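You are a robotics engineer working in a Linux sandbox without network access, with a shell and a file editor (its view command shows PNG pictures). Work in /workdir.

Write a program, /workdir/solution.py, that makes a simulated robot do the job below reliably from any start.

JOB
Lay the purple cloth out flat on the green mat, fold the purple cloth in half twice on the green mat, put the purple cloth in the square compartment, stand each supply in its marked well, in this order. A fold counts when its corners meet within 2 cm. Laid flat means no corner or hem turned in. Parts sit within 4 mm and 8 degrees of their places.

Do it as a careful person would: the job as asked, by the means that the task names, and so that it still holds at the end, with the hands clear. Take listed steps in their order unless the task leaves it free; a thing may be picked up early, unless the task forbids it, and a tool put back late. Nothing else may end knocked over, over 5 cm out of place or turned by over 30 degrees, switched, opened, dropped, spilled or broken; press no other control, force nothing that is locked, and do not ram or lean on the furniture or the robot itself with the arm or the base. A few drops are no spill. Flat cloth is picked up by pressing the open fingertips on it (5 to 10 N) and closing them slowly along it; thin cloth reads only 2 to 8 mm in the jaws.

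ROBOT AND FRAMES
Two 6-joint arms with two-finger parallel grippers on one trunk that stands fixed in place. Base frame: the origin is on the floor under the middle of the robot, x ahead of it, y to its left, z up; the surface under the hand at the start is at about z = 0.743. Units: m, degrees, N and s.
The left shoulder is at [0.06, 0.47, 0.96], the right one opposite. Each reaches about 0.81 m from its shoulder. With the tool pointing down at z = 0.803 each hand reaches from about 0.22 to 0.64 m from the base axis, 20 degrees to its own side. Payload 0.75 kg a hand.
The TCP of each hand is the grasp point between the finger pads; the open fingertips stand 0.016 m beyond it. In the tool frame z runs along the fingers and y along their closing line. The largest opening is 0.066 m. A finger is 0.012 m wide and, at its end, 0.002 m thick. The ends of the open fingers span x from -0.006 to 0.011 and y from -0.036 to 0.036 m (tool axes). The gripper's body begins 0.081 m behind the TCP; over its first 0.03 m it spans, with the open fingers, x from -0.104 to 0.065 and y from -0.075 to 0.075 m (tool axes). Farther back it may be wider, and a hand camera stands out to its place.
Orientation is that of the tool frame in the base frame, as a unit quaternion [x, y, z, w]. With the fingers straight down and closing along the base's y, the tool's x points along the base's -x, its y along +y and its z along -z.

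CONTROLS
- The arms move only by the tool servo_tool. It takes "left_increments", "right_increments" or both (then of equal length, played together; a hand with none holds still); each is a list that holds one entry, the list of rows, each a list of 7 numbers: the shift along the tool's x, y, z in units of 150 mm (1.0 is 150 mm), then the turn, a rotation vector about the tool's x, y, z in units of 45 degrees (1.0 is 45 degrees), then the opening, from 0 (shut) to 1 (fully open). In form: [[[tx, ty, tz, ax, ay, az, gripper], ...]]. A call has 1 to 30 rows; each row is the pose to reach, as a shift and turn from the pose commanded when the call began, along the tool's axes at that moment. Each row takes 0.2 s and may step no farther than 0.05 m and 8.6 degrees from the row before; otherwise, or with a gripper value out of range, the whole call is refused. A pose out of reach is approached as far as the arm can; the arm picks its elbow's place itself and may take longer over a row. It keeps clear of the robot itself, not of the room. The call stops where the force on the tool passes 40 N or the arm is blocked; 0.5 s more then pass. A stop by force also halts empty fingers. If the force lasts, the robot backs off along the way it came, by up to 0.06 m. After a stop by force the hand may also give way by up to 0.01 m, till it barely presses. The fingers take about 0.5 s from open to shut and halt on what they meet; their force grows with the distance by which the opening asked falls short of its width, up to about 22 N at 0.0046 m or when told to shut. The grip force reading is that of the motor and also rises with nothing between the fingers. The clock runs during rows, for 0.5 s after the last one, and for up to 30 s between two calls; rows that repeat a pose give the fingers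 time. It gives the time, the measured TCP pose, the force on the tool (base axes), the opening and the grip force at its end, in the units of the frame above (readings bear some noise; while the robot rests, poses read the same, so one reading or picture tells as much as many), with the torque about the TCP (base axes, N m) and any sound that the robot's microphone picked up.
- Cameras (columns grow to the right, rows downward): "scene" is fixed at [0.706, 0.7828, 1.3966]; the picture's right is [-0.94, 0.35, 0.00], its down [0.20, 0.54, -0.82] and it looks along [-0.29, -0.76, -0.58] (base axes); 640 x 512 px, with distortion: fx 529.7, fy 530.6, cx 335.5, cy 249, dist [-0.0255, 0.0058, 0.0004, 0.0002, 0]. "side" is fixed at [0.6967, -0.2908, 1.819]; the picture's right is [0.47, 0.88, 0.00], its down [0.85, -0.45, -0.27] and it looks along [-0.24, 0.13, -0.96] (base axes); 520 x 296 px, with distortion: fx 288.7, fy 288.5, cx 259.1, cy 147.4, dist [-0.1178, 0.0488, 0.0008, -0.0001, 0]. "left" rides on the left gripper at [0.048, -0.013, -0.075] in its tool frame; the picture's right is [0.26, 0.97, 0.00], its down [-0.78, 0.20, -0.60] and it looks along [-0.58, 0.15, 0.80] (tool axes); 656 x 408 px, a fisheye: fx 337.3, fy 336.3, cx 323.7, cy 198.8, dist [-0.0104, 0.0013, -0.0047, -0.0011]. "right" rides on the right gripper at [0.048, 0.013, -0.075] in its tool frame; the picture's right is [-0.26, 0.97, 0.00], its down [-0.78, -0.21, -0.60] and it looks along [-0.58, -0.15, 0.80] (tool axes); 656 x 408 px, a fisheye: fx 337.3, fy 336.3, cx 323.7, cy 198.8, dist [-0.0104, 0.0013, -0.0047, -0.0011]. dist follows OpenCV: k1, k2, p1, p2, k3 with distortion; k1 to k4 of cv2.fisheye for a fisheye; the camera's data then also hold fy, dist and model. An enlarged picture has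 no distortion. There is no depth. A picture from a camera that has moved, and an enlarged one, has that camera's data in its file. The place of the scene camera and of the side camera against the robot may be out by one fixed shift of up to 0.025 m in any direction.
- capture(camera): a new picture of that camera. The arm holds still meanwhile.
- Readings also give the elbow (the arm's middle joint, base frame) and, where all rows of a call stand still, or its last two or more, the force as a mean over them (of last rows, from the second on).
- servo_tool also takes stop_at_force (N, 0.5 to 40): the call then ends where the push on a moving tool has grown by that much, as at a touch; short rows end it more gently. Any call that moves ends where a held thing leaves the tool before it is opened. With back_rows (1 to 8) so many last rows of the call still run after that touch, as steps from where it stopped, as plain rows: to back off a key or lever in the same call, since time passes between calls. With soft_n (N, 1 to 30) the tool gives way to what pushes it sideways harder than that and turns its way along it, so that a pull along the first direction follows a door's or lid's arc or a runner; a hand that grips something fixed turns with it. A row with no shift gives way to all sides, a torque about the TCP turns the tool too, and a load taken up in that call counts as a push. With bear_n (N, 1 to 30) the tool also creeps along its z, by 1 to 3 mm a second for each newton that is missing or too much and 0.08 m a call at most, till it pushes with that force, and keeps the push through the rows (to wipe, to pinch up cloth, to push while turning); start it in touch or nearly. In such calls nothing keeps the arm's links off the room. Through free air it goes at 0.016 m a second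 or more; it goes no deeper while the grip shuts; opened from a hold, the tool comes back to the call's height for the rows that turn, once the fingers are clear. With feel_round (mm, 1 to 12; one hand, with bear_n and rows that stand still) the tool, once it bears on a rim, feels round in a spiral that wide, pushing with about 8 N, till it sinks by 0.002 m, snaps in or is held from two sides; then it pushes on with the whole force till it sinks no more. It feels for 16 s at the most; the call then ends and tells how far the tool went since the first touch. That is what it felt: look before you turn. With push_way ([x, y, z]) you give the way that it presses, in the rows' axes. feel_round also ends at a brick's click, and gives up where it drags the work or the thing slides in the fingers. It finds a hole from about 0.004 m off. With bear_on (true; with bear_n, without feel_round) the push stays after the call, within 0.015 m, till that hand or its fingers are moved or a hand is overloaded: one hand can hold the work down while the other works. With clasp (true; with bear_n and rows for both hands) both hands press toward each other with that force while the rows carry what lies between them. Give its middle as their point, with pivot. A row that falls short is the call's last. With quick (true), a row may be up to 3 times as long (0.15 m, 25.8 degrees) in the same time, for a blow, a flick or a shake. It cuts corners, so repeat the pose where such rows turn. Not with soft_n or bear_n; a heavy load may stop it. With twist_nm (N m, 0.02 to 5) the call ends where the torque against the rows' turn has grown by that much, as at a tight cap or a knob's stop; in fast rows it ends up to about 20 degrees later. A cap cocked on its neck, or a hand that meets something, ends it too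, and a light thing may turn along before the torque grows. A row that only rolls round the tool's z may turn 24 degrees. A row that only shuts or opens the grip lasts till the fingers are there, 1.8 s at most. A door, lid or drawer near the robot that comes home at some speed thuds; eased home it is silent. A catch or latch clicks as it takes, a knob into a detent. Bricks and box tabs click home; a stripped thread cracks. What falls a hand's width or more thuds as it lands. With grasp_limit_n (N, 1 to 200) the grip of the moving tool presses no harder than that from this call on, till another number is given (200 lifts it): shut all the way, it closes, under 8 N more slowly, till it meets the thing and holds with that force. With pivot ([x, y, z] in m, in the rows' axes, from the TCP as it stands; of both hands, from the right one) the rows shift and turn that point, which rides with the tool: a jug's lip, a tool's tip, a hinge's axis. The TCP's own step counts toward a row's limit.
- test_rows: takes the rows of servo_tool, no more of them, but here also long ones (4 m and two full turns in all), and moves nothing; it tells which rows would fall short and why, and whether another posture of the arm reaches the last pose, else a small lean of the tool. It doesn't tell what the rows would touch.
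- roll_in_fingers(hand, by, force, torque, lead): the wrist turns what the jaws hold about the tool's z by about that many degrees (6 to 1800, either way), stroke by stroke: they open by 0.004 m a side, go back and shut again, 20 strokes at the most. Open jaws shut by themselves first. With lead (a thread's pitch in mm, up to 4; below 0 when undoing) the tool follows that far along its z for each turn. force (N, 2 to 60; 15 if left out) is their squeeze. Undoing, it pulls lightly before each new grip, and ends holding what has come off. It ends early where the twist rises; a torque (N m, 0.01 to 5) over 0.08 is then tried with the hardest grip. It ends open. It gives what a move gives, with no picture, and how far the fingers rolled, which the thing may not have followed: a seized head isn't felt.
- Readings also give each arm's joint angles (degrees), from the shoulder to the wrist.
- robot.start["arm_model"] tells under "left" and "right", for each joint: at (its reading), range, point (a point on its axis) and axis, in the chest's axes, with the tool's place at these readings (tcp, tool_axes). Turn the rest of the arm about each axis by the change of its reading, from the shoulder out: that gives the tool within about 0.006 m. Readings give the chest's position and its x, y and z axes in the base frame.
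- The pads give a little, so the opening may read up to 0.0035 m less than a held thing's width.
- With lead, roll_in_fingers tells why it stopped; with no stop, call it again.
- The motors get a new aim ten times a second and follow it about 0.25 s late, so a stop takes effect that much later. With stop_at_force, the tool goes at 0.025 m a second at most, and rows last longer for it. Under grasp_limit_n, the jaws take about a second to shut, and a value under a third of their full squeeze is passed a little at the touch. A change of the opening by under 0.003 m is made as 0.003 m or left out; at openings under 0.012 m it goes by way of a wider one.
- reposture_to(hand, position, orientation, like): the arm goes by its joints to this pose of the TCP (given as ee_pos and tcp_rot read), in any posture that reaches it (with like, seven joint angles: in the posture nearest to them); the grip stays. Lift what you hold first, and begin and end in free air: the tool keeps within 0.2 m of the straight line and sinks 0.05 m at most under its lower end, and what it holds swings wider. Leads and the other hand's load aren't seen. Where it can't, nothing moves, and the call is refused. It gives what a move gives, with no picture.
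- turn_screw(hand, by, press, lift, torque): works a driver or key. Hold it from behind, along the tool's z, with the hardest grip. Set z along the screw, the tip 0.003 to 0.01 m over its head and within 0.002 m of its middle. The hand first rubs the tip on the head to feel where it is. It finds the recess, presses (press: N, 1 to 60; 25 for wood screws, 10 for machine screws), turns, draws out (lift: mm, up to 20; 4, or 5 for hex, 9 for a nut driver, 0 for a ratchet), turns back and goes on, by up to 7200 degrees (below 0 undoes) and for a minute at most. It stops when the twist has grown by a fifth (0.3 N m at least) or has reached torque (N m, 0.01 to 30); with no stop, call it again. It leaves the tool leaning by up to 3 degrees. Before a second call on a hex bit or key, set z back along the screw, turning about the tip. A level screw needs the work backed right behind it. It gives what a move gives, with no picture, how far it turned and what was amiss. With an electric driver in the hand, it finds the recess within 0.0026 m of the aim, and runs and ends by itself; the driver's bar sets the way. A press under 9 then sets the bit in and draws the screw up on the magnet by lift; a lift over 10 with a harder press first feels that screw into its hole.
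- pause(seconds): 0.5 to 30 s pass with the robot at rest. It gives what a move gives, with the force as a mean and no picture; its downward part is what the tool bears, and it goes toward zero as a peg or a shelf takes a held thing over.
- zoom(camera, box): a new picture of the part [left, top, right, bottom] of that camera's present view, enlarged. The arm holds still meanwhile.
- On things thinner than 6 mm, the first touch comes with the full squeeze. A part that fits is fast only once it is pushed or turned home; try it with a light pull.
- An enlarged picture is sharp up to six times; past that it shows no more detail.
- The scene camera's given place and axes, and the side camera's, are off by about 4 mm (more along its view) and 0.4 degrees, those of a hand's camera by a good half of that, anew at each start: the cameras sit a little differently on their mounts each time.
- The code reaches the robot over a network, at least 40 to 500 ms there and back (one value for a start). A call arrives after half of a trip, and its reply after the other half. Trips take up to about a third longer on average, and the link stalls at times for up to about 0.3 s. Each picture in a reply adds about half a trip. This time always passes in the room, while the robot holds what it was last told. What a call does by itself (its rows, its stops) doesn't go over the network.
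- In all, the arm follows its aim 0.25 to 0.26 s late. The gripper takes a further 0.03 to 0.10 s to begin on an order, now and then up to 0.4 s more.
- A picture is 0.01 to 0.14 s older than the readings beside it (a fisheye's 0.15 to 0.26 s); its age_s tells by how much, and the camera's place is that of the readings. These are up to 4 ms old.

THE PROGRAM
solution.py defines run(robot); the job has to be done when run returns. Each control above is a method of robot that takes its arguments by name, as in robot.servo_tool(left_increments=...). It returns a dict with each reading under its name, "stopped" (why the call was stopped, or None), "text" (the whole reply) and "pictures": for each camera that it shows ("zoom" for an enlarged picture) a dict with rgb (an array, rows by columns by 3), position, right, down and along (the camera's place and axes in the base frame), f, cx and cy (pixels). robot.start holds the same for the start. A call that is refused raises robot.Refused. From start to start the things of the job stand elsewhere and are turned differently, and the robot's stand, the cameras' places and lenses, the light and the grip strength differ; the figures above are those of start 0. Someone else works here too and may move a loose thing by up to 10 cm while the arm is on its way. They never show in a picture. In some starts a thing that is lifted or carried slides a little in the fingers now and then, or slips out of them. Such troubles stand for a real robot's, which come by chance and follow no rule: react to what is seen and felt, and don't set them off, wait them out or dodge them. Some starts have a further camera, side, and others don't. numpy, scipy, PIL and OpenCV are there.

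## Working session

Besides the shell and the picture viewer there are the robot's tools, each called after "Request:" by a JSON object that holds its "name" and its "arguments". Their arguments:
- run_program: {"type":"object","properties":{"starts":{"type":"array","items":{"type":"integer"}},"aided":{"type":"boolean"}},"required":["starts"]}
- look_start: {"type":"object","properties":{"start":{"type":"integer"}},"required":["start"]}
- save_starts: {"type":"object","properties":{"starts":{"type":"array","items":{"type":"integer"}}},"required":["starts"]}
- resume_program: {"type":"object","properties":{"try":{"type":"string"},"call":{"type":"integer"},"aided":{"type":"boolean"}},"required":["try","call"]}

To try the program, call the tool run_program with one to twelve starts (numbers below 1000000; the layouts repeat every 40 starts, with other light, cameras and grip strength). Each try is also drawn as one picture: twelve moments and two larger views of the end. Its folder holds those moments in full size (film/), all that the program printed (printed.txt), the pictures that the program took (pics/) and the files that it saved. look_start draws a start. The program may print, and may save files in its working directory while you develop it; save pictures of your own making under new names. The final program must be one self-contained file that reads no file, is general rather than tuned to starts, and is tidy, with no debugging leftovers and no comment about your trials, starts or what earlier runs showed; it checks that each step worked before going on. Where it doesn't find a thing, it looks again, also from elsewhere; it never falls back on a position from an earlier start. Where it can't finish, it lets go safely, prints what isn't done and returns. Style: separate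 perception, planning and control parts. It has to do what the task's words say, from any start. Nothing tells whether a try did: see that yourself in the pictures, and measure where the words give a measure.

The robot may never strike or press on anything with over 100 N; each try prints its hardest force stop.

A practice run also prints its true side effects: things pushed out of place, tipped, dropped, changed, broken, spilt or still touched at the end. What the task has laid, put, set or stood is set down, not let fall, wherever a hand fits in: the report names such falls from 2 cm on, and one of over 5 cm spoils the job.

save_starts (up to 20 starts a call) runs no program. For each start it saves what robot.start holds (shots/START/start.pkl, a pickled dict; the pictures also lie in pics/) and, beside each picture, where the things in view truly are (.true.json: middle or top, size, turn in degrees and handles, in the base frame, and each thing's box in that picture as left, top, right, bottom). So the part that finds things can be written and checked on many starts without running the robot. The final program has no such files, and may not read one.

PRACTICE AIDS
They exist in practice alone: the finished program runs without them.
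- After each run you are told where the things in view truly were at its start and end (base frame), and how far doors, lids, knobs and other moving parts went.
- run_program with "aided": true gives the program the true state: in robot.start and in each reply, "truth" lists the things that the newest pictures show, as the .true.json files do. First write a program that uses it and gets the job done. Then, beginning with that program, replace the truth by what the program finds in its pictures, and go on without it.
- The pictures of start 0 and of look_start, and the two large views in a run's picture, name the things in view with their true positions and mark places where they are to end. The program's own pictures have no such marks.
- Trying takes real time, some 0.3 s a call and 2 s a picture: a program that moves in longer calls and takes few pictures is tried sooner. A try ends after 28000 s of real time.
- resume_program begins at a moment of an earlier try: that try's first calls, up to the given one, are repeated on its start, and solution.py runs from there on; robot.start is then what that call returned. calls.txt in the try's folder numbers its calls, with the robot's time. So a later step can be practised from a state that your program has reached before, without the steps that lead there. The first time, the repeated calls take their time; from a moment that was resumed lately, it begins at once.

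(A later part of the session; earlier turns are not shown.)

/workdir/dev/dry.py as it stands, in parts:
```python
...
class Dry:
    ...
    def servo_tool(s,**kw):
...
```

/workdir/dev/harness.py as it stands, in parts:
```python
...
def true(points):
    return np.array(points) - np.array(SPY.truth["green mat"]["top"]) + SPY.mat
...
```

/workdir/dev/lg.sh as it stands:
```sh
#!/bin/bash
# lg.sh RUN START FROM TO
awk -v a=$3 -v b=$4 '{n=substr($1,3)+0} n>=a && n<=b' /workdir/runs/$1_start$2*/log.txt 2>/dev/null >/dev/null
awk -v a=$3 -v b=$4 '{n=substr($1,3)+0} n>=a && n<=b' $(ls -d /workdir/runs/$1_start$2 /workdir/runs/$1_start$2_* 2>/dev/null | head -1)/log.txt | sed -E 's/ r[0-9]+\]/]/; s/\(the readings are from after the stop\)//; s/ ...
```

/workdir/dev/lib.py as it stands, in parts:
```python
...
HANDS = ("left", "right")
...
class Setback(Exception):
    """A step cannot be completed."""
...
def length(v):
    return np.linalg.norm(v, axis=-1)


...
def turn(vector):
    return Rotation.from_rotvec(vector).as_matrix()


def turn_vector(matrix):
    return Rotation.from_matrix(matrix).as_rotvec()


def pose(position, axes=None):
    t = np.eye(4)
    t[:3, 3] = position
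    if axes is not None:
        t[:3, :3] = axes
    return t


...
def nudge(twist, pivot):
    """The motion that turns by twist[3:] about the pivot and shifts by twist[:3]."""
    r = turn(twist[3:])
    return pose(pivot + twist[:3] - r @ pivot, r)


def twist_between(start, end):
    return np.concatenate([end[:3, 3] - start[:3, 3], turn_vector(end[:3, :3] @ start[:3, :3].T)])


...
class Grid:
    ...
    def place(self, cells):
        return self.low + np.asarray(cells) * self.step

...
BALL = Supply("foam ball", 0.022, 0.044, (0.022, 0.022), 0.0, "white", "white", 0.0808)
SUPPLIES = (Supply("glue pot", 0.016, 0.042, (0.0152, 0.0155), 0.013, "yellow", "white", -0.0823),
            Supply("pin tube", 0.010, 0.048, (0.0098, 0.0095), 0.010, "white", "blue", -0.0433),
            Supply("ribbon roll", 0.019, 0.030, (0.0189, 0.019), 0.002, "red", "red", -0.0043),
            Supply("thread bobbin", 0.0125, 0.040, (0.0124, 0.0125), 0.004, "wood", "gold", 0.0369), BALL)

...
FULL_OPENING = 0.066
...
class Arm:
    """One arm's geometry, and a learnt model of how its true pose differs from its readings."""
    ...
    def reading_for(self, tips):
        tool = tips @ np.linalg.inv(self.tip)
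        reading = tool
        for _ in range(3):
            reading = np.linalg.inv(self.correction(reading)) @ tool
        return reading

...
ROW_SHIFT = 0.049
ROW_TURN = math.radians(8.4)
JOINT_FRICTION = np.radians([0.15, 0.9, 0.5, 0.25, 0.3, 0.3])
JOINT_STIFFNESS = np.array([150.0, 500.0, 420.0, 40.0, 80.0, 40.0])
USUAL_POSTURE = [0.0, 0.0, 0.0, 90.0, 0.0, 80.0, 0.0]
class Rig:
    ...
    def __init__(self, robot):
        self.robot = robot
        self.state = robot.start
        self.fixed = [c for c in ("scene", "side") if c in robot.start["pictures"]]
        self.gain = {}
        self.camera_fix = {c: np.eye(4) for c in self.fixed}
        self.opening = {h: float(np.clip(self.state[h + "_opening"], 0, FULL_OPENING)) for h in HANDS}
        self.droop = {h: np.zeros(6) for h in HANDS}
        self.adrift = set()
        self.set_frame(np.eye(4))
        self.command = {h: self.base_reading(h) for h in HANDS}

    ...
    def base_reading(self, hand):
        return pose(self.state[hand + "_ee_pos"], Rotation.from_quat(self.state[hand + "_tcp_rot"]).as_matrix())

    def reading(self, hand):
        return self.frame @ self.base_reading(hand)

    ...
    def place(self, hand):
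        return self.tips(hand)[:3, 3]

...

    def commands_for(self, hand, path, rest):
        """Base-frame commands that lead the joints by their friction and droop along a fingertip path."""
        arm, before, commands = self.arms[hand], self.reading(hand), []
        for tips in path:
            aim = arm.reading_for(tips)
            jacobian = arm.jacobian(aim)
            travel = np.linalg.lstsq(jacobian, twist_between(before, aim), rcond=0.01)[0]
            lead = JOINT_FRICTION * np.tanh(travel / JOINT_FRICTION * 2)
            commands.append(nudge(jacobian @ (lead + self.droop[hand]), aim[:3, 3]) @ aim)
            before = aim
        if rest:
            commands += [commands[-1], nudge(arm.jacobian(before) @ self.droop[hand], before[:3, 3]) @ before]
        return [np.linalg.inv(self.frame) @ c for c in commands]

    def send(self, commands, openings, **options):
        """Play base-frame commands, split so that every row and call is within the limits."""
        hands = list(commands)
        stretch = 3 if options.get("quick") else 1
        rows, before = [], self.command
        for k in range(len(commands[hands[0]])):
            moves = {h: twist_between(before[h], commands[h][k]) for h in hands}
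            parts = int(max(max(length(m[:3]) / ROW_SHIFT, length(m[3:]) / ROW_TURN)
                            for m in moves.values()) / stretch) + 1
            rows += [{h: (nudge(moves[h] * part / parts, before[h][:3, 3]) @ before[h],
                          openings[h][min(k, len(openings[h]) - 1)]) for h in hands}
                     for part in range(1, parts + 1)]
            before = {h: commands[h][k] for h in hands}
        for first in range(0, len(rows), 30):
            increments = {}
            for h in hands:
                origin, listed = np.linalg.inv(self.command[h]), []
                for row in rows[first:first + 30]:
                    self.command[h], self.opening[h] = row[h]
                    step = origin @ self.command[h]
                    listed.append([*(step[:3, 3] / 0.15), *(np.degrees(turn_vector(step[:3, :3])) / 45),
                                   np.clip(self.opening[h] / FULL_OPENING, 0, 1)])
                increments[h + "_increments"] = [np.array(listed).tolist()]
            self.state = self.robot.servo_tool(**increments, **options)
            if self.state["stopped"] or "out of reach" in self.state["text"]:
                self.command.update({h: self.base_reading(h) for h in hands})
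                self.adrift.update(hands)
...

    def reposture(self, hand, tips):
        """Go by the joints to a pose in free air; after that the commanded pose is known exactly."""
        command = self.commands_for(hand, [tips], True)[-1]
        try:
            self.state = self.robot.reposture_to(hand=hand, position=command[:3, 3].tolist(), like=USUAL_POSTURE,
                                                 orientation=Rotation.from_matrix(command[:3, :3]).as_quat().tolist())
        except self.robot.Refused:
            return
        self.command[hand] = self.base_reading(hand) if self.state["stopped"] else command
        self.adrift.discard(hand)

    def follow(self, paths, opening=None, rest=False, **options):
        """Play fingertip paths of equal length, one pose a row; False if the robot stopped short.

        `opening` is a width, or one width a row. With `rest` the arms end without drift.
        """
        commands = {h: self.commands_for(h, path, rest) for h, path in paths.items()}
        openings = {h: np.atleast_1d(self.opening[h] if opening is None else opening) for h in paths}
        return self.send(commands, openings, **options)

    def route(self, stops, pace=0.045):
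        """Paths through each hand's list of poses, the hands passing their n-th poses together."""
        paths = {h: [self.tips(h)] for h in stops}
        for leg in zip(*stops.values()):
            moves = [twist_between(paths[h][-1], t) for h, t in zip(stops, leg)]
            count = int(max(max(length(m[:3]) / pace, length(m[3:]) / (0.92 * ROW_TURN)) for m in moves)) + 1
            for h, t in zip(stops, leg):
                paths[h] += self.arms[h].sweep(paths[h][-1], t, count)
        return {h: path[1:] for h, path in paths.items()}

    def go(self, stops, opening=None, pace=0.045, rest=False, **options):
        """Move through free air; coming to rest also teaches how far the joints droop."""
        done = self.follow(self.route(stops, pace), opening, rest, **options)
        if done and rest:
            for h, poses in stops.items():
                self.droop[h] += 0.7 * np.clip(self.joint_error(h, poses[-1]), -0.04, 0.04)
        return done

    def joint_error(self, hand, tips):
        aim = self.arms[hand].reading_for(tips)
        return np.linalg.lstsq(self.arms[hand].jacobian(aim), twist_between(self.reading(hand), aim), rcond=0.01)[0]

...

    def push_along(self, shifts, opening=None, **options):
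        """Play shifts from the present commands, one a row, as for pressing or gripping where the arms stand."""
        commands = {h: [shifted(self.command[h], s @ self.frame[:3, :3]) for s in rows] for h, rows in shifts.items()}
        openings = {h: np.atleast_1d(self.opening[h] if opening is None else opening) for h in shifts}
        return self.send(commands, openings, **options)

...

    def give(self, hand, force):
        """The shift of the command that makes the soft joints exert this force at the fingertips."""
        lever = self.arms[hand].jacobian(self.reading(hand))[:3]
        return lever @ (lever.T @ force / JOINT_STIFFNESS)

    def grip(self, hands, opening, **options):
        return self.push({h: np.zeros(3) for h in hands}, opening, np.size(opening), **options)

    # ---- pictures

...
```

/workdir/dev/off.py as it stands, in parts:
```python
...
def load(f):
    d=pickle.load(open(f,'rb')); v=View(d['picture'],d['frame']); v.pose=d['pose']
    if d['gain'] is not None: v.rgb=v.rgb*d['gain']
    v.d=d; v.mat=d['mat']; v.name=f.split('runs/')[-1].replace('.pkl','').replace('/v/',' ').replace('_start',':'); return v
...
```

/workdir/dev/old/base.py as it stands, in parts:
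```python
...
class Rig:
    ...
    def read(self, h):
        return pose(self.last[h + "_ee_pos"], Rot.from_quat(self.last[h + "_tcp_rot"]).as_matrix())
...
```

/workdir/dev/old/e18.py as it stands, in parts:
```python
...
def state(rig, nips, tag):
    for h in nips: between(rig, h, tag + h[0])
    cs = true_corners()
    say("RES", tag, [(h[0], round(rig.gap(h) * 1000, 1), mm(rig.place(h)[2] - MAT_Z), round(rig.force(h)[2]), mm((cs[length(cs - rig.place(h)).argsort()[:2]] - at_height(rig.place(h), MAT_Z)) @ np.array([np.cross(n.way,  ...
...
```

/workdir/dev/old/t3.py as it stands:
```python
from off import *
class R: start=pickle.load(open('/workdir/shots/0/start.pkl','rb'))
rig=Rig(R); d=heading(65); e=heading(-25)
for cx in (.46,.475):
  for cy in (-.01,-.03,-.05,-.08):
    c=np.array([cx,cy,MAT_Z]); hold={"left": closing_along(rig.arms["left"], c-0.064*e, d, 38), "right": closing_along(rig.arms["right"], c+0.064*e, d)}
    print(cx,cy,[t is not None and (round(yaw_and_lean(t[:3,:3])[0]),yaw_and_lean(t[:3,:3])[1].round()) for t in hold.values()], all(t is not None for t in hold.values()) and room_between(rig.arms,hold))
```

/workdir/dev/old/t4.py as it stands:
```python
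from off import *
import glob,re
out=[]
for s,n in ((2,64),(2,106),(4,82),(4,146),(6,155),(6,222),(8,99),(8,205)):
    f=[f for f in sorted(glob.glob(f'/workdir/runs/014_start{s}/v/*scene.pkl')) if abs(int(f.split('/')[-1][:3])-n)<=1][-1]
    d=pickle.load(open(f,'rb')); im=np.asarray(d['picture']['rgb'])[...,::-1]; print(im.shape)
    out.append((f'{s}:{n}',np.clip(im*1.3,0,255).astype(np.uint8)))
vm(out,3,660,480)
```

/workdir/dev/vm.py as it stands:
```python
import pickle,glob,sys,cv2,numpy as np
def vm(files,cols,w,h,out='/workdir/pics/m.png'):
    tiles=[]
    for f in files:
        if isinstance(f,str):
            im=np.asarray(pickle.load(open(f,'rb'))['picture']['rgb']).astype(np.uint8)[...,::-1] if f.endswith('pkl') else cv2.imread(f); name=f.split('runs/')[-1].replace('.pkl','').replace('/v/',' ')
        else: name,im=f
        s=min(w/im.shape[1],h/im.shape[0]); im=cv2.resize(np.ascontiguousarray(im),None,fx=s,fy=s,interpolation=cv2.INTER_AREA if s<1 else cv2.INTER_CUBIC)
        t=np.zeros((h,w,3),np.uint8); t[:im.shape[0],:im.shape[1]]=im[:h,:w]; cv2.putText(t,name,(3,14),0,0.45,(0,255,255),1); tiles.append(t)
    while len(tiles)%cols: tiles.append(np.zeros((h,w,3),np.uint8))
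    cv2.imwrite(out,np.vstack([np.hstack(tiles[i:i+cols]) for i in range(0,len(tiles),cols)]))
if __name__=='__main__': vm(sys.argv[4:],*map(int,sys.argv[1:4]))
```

```bash
cd /workdir/dev; python3 - <<'P'
import re
p='src/35_supply_view.py'; s=open(p).read()
s=s.replace("(0.0152, 0.0155)","(0.0152, 0.0159)").replace("(0.0098, 0.0095)","(0.0098, 0.0098)").replace("(0.0189, 0.019)","(0.0185, 0.0187)").replace("(0.0124, 0.0125)","(0.0121, 0.0124)")
open(p,'w').write(s)
p='src/60_rig.py'; s=open(p).read()
a=s.index("    def commands_for("); b=s.index("    def reposture(")
s=s[:a]+'''    def commands_for(self, hand, path, rest):
        """Base-frame commands that lead the joints by their friction and droop along a fingertip path."""
        arm, before, commands = self.arms[hand], self.reading(hand), []
        for tips in path:
            aim = arm.reading_for(tips)
            jacobian, lever = arm.jacobian(aim), length((aim[:3, 3] - arm.shoulder)[:2])
            friction = JOINT_FRICTION + FRICTION_PER_METRE * lever
            droop = self.droop[hand] + DROOP_PER_METRE * lever
            travel = np.linalg.lstsq(jacobian, twist_between(before, aim), rcond=0.01)[0]
            commands.append(nudge(jacobian @ (friction * np.tanh(2 * travel / friction) + droop), aim[:3, 3]) @ aim)
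            before = aim
        if rest:
            commands += [commands[-1], nudge(jacobian @ droop, before[:3, 3]) @ before]
        return [np.linalg.inv(self.frame) @ c for c in commands]

    def split(self, rows):
        """Rows of (command, opening) by hand, divided so that each step is within the limits."""
        steps, before = [], self.command
        for row in rows:
            moves = {h: twist_between(before[h], command) for h, (command, _) in row.items()}
            parts = int(max(max(length(m[:3]) / ROW_SHIFT, length(m[3:]) / ROW_TURN) for m in moves.values())) + 1
            steps += [{h: (nudge(moves[h] * part / parts, before[h][:3, 3]) @ before[h], row[h][1]) for h in row}
                      for part in range(1, parts + 1)]
            before = {h: row[h][0] for h in row}
        return steps

    def send(self, commands, opening, **options):
        """Play base-frame commands with an opening, or one a row. A slip or a slight shortfall does not end them."""
        widths = {h: np.atleast_1d(self.opening[h] if opening is None else opening) for h in commands}
        rows = [{h: (command, widths[h][min(k, len(widths[h]) - 1)]) for h, command in zip(commands, row)}
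                for k, row in enumerate(zip(*commands.values()))]
        while rows:
            rows, increments = self.split(rows), {}
            for h in commands:
                origin, listed = np.linalg.inv(self.command[h]), []
                for row in rows[:CALL_ROWS]:
                    self.command[h], self.opening[h] = row[h]
                    step = origin @ self.command[h]
                    listed.append([*(step[:3, 3] / 0.15), *(np.degrees(turn_vector(step[:3, :3])) / 45),
                                   np.clip(self.opening[h] / FULL_OPENING, 0, 1)])
                increments[h + "_increments"] = [np.array(listed).tolist()]
            self.state = self.robot.servo_tool(**increments, **options)
            rows = rows[self.rows_played(commands):]

    def rows_played(self, hands):
        """How many rows of the last call are done with; raises Setback if the arms met an obstacle."""
        text = self.state["text"]
        ended = re.search(r"(?:stopped in|as far as the arm can:) row (\\d+)", text)
        if not ended and not self.state["stopped"]:
            return CALL_ROWS
        self.command.update({h: self.base_reading(h) for h in hands})
        self.adrift.update(hands)
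        if self.state["stopped"]:
            if not ended or "held thing left" not in text:
                raise Setback("an arm met an obstacle")
            return max(int(ended.group(1)) - 1, 1)
        if max(map(float, re.findall(r"short by ([\\d.]+) m", text)), default=0.0) > LARGEST_SHORTFALL:
            raise Setback("a place is out of reach")
        return int(ended.group(1))

'''+s[b:]
s=s.replace('''JOINT_FRICTION = np.radians([0.15, 0.9, 0.5, 0.25, 0.3, 0.3])
''','''CALL_ROWS = 30
LARGEST_SHORTFALL = 0.07
JOINT_FRICTION = np.radians([0.15, 0.0, 0.5, 0.25, 0.3, 0.3])
FRICTION_PER_METRE = np.radians([0.0, 2.6, 0.0, 0.0, 0.0, 0.0])
JOINT_DROOP = np.radians([0.0, 0.5, 0.0, 0.0, 0.0, 0.0])
DROOP_PER_METRE = np.radians([0.0, -3.0, 0.0, 0.0, 0.0, 0.0])
''').replace("self.droop = {h: np.zeros(6) for h in HANDS}","self.droop = {h: JOINT_DROOP.copy() for h in HANDS}")
a=s.index("    def follow("); b=s.index("    def route(")
s=s[:a]+'''    def follow(self, paths, opening=None, rest=False, **options):
        """Play fingertip paths of equal length, one pose a row. With `rest` the arms end without drift."""
        self.send({h: self.commands_for(h, path, rest) for h, path in paths.items()}, opening, **options)

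'''+s[b:]
s=s.replace('''        done = self.follow(self.route(stops, pace), opening, rest, **options)
        if done and rest:
            for h, poses in stops.items():
                self.droop[h] += 0.7 * np.clip(self.joint_error(h, poses[-1]), -0.04, 0.04)
        return done
''','''        self.follow(self.route(stops, pace), opening, rest, **options)
        if rest and not self.state["stopped"] and "out of reach" not in self.state["text"]:
            for h, poses in stops.items():
                self.droop[h] += 0.7 * np.clip(self.joint_error(h, poses[-1]), -0.04, 0.04)
''')
a=s.index("    def push_along("); b=s.index("    def give(")
s=s[:a]+'''    def work(self, twists, opening=None, **options):
        """Play twists about the fingertips from the present commands, one a row, as for pressing or gripping."""
        back = np.linalg.inv(self.frame)
        self.send({h: [back @ nudge(twist, self.place(h)) @ self.frame @ self.command[h] for twist in rows]
                   for h, rows in twists.items()}, opening, **options)

    def push(self, shifts, opening=None, **options):
        """Play a shift, or one a row, from the present commands."""
        self.work({h: np.pad(np.atleast_2d(rows), ((0, 0), (0, 3))) for h, rows in shifts.items()}, opening, **options)

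    def grip(self, hands, opening, **options):
        self.push({h: np.zeros((np.size(opening), 3)) for h in hands}, opening, **options)

'''+s[b:]
s=s.replace('''    def grip(self, hands, opening, **options):
        return self.push({h: np.zeros(3) for h in hands}, opening, np.size(opening), **options)

''','')
open(p,'w').write(s)
P
cat > /tmp/dr.py <<'P'
import pickle,glob,numpy as np,sys
sys.path.insert(0,'/workdir/dev')
from lib import *
rows=[]
for f in sorted(glob.glob('/workdir/runs/022_*/log.pkl')):
    e=pickle.load(open(f,'rb')); st=e[0][3]
    chest=pose(st["chest position"],np.array(st["chest axes"]).T); arms={h:Arm(st["arm_model"][h],chest) for h in HANDS}
    rd=lambda r,h: pose(r[h+"_ee_pos"],Rotation.from_quat(r[h+"_tcp_rot"]).as_matrix())
    cmd={h:rd(st,h) for h in HANDS}; ok={h:True for h in HANDS}; last=st; out={h:[] for h in HANDS}
    for n,name,kw,r in e[1:]:
        if name=='reposture_to': cmd[kw['hand']]=pose(kw['position'],Rotation.from_quat(kw['orientation']).as_matrix()); ok[kw['hand']]=True
        if name=='servo_tool':
            for h in HANDS:
                if h+'_increments' in kw:
                    R=np.array(kw[h+'_increments'][0]); P=[cmd[h]@pose(x[:3]*.15,turn(np.radians(x[3:6]*45))) for x in R]; cmd[h]=P[-1]
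                    if r['stopped'] or 'out of reach' in r['text']: cmd[h]=rd(r,h); ok[h]=False
                    elif ok[h] and len(P)>4 and r[h+'_ee_pos'][2]>0.785 and r[h+'_opening']>0.01:
                        t=rd(r,h); J=arms[h].jacobian(t); d=np.linalg.lstsq(J,twist_between(cmd[h],t),rcond=0.01)[0]
                        k=-3 if np.allclose(R[-2],R[-3]) else -1
                        v=np.linalg.lstsq(J,twist_between(P[k-1],P[k]),rcond=0.01)[0]
                        out[h].append((length((t[:3,3]-arms[h].shoulder)[:2]),np.degrees(v[1]),np.degrees(d[1]),k))
    for h in HANDS: rows+=out[h]
a=np.array(rows)
for k in (-1,-3):
  for sg in (1,-1):
    m=(a[:,3]==k)&(a[:,1]*sg>0.8)
    print(k,sg,[(lo,int((m&(a[:,0]>lo)&(a[:,0]<lo+.1)).sum()),np.round(np.median(a[m&(a[:,0]>lo)&(a[:,0]<lo+.1),2]),2).item()) for lo in (.25,.35,.45,.55,.65) if (m&(a[:,0]>lo)&(a[:,0]<lo+.1)).sum()>2])
P
python3 /tmp/dr.py
```

```text
-1 1 [(0.25, 139, -0.21)]
-1 -1 [(0.25, 52, 1.5)]
-3 1 [(0.25, 5, 0.25), (0.35, 77, 0.69), (0.45, 74, 0.48), (0.55, 133, 1.18), (0.65, 23, 1.4)]
-3 -1 [(0.35, 15, 0.22), (0.45, 9, 0.96), (0.55, 8, 1.12)]
```

```bash
cd /workdir/dev; sed -i 's/JOINT_DROOP = np.radians(\[0.0, 0.5,/JOINT_DROOP = np.radians([0.0, 0.45,/; s/DROOP_PER_METRE = np.radians(\[0.0, -3.0,/DROOP_PER_METRE = np.radians([0.0, -2.7,/' src/60_rig.py; for a in "1 191 205" "3 187 201" "6 284 300" "15 215 230"; do set -- $a; ./lg.sh 022 $1 $2 $3 140 | grep -E "nipped|REPLY"; done; ls /workdir/runs/022_start3/d_*{F2,box}*; python3 vm.py 4 300 300 /workdir/runs/022_start{1,3,6,15}/d_*F2close.png /workdir/runs/022_start{1,3,6,15}/d_*box.png
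```

```text
[#200 277s] RES nipped [('r', 2.9, 30, 0, [[65, 128, -34], [89, 126, -37]])]
[#196 290s] RES nipped [('r', 3.0, 30, 0, [[76, 130, -35], [96, 119, -26]])]
[#294 406s] RES nipped [('r', 3.2, 30, 0, [[68, 97, -18], [92, 121, -39]])]
[#225 318s] RES nipped [('r', 7.6, 30, 0, [[90, 133, -29], [93, 133, -23]])]
/workdir/runs/022_start3/d_186_F2.png
/workdir/runs/022_start3/d_187_F2close.png
/workdir/runs/022_start3/d_201_box.png
```

View /workdir/pics/m.png

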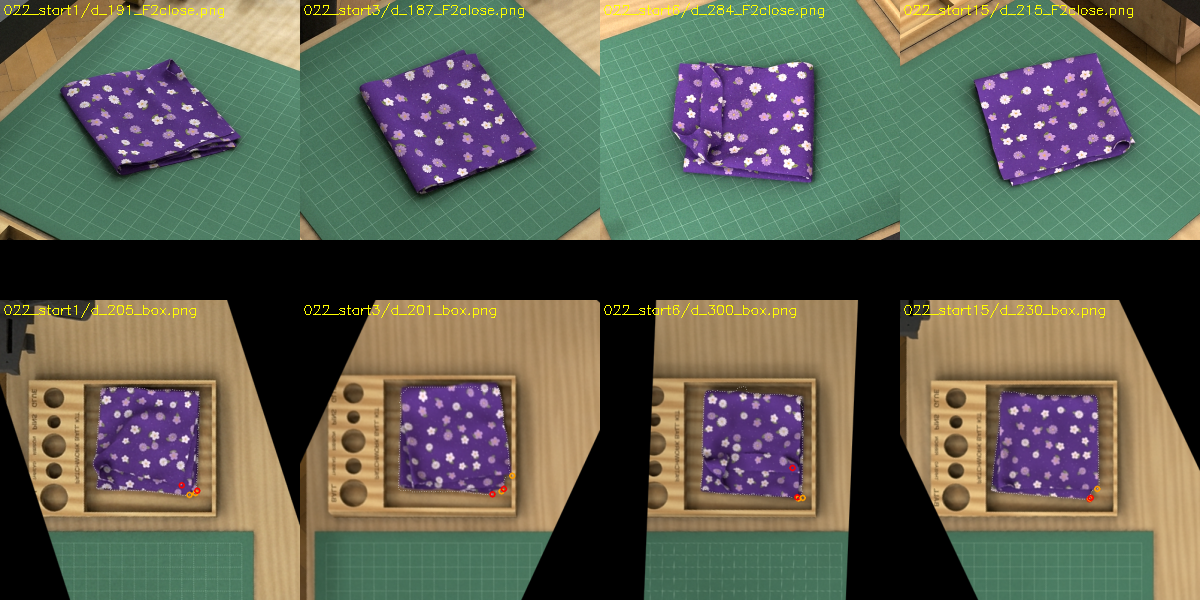

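```bash
cd /workdir/dev; cat /tmp/t3.py /tmp/t4.py | cut -c1-260; cat off.py | cut -c1-220; python3 - <<'P'
import json,numpy as np
for n in range(20):
    T={t['name']:t for f in ('scene','side') for t in json.load(open(f'/workdir/shots/{n}/pics/000_{f}.true.json'))['things']}
    S=[T[k]['centre'] for k in T if any(w in k for w in('small glue','blue pin','red ribbon','gold thread','small foam')) and 'centre' in T[k]]
    S=np.array(S); print(n,T['green mat']['top'][0],S[S[:,0].argmin(),:2],round(np.hypot(S[:,0]-.06,S[:,1]-.47).min(),2),end=' | ')
P
```

```text
import sys; sys.path.insert(0,'/tmp')
from t import *
tiles=[]
STAND=np.diag(np.array([.004,.004,.0015,.005,.005,.005])**-2.)
def over(v,u,st,name):
    im=cv2.resize(bgr(v.rgb[:240,200:460]*1.2),None,fx=2,fy=2)
    for p in v.project(Figure(u,st,v.eye).outline(24)): cv2.circle(im,(int((p[0]-200)*2+1),int(p[1]*2+1)),2,(255,255,0),-1)
    tiles.append((name,im))
R=collections.defaultdict(list)
for s in (1,4,5,6,9,12):
    fs=[f for f in files(f'027_start{s}/v/*.pkl') if int(f.split('/')[-1][:3])>31][:50]
    for k,u in enumerate(SUPPLIES):
        V=[load(f) for f in fs[10*k:10*k+10]]; mat=V[0].mat; T=lambda v:tru(v,v.d['truth'][TN[u]]['centre'])
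        for i in (0,4):
            v=V[i]; st=find_supply([(v,supply_colours(v))],u,Grid(T(v),0.03,0.004).xy.reshape(-1,2),gr(mat))
            if st is None: print(s,u.name,i,'none',find_supply.scores); continue
            f,sh=fit_supply(v,u,st,STAND); R[u.name,i].append([*(f.centre-T(v))*1000,sh,find_supply.scores[0],max(find_supply.scores[1:] or [0])])
            if s in (1,5) and i==0: over(v,u,f,v.name)
        ref=None
        for i in (5,6,7):
            v=V[i]; t=v.d['tips']['right']; depth=0.028 if u is BALL else 0.018; st=Stance(carry(t,[0,0,u.height/2-depth]),-t[:3,2]) if ref is None else Stance(carry(t,ref.centre),t[:3,:3]@ref.axis)
            A=np.kron(np.eye(2),t[:3,:3]); pr=A@np.diag(np.array([.003,.002,.003,.01,.06,.01])**-2.)@A.T
            f,sh=fit_supply(v,u,st,pr); g=Stance(carry(np.linalg.inv(t),f.centre),f.axis@t[:3,:3]); foot=lambda g:g.centre-g.axis*u.height/2*(u is not BALL)
            if ref is None: ref=g; R[u.name,i].append([*(f.centre-T(v))*1000,sh,g.axis[0]*57,v.d['truth'][TN[u]]['tilt']])
            else: R[u.name,i].append([*(foot(g)-foot(ref))*1000,sh,(g.axis-ref.axis)[0]*57,0])
            if s in (1,5) and i!=6: over(v,u,f,v.name)
for k,r in R.items(): print(k,np.mean(r,0).round(2),np.std(r,0).round(2),np.min(r,0)[3:5].round(2))
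vm(tiles,6,300,277)
import sys; sys.path.insert(0,'/tmp')
from t import *
def groups(s):
    fs=[f for f in files(f'027_start{s}/v/*.pkl') if int(f.split('/')[-1][:3])>31]; st=[i for i,f in enumerate(fs) if 'left' in f and (i==0 or 'left' not in fs[i-1])]
    return [fs[a:b] for a,b in zip(st,st[1:]+[len(fs)-3])]
if __name__=='__main__':
  for k,u in enumerate(SUPPLIES):
    rows=[]
    for s in (1,4,5,6,9,12):
        for i,h in ((2,'left'),(3,'left'),(4,'right'),(5,'right')):
            v=load(groups(s)[k][i]); c=tru(v,v.d['truth'][TN[u]]['centre']); pr=np.diag(np.array([.003,.003,.003,.02,.02,.01])**-2.)
            f,sh=fit_supply(v,u,Stance(c,UP),pr)
            if sh<0.8: continue
            fig=Figure(u,f,v.eye); P=fig.outline(60); px=v.project(P); nr=across(unit(np.roll(px,-1,0)-np.roll(px,1,0))); nr*=np.sign(((px-px.mean(0))*nr).sum(1).mean())
            e,cn=snap(np.log(v.rgb+25),px,nr,4); d=((e-px)*nr).sum(1)*length(P-v.eye)/337*1000; b=d[75:135]
            rows.append([i,(f.centre-c)[2]*1000,np.median(d[:60]),np.median(b[20:40]),np.median(np.r_[b[4:14],b[46:56]]),sh,(f.axis@v.d['tips'][h][:3,0])*57])
    rows=np.array(rows)
    for i in (2,3,4,5): print(u.name,i,len(rows[rows[:,0]==i]),'dz,top,footmid,footside,share,tilt',rows[rows[:,0]==i,1:].mean(0).round(2),rows[rows[:,0]==i,1].std().round(2))
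"""Offline helpers."""
import pickle,glob,sys,cv2,numpy as np
from lib import *
from vm import vm
np.set_printoptions(suppress=True,precision=4,linewidth=200)
def load(f):
    d=pickle.load(open(f,'rb')); v=View(d['picture'],d['frame']); v.pose=d['pose']
    if d['gain'] is not None: v.rgb=v.rgb*d['gain']
    v.d=d; v.mat=d['mat']; v.name=f.split('runs/')[-1].replace('.pkl','').replace('/v/',' ').replace('_start',':'); return v
def tru(v,p): return np.array(p)-np.array(v.d['truth']['green mat']['top'])+v.mat
def corners(v): return tru(v,v.d['truth']['purple cloth']['own_corners'])
def bgr(im): return np.ascontiguousarray(np.clip(im,0,255).astype(np.uint8)[...,::-1])
def above(v,g,z=MAT_Z): return bgr(v.from_above(v.rgb,at_height(g.xy,z)))
def files(p): return sorted(glob.glob('/workdir/runs/'+p))
0 0.525 [0.35  0.438] 0.29 | 1 0.425 [0.268 0.268] 0.27 | 2 0.425 [0.263 0.233] 0.26 | 3 0.425 [0.309 0.388] 0.26 | 4 0.475 [0.308 0.42 ] 0.25 | 5 0.375 [0.234 0.366] 0.2 | 6 0.425 [0.307 0.288] 0.3 | 7 0.425 [0.267 0.352] 0.24 | 8 0.525 [0.349 0.22 ] 0.34 | 9 0.425 [0.262 0.223] 0.23 | 10 0.425 [0.294 0.489] 0.23 | 11 0.475 [0.311 0.451] 0.25 | 12 0.425 [0.296 0.399] 0.25 | 13 0.525 [0.356 0.215] 0.3 | 14 0.425 [0.257 0.307] 0.26 | 15 0.475 [0.307 0.323] 0.28 | 16 0.425 [0.281 0.26 ] 0.3 | 17 0.425 [0.276 0.293] 0.28 | 18 0.425 [0.252 0.442] 0.19 | 19 0.425 [0.288 0.367] 0.25 | 
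```

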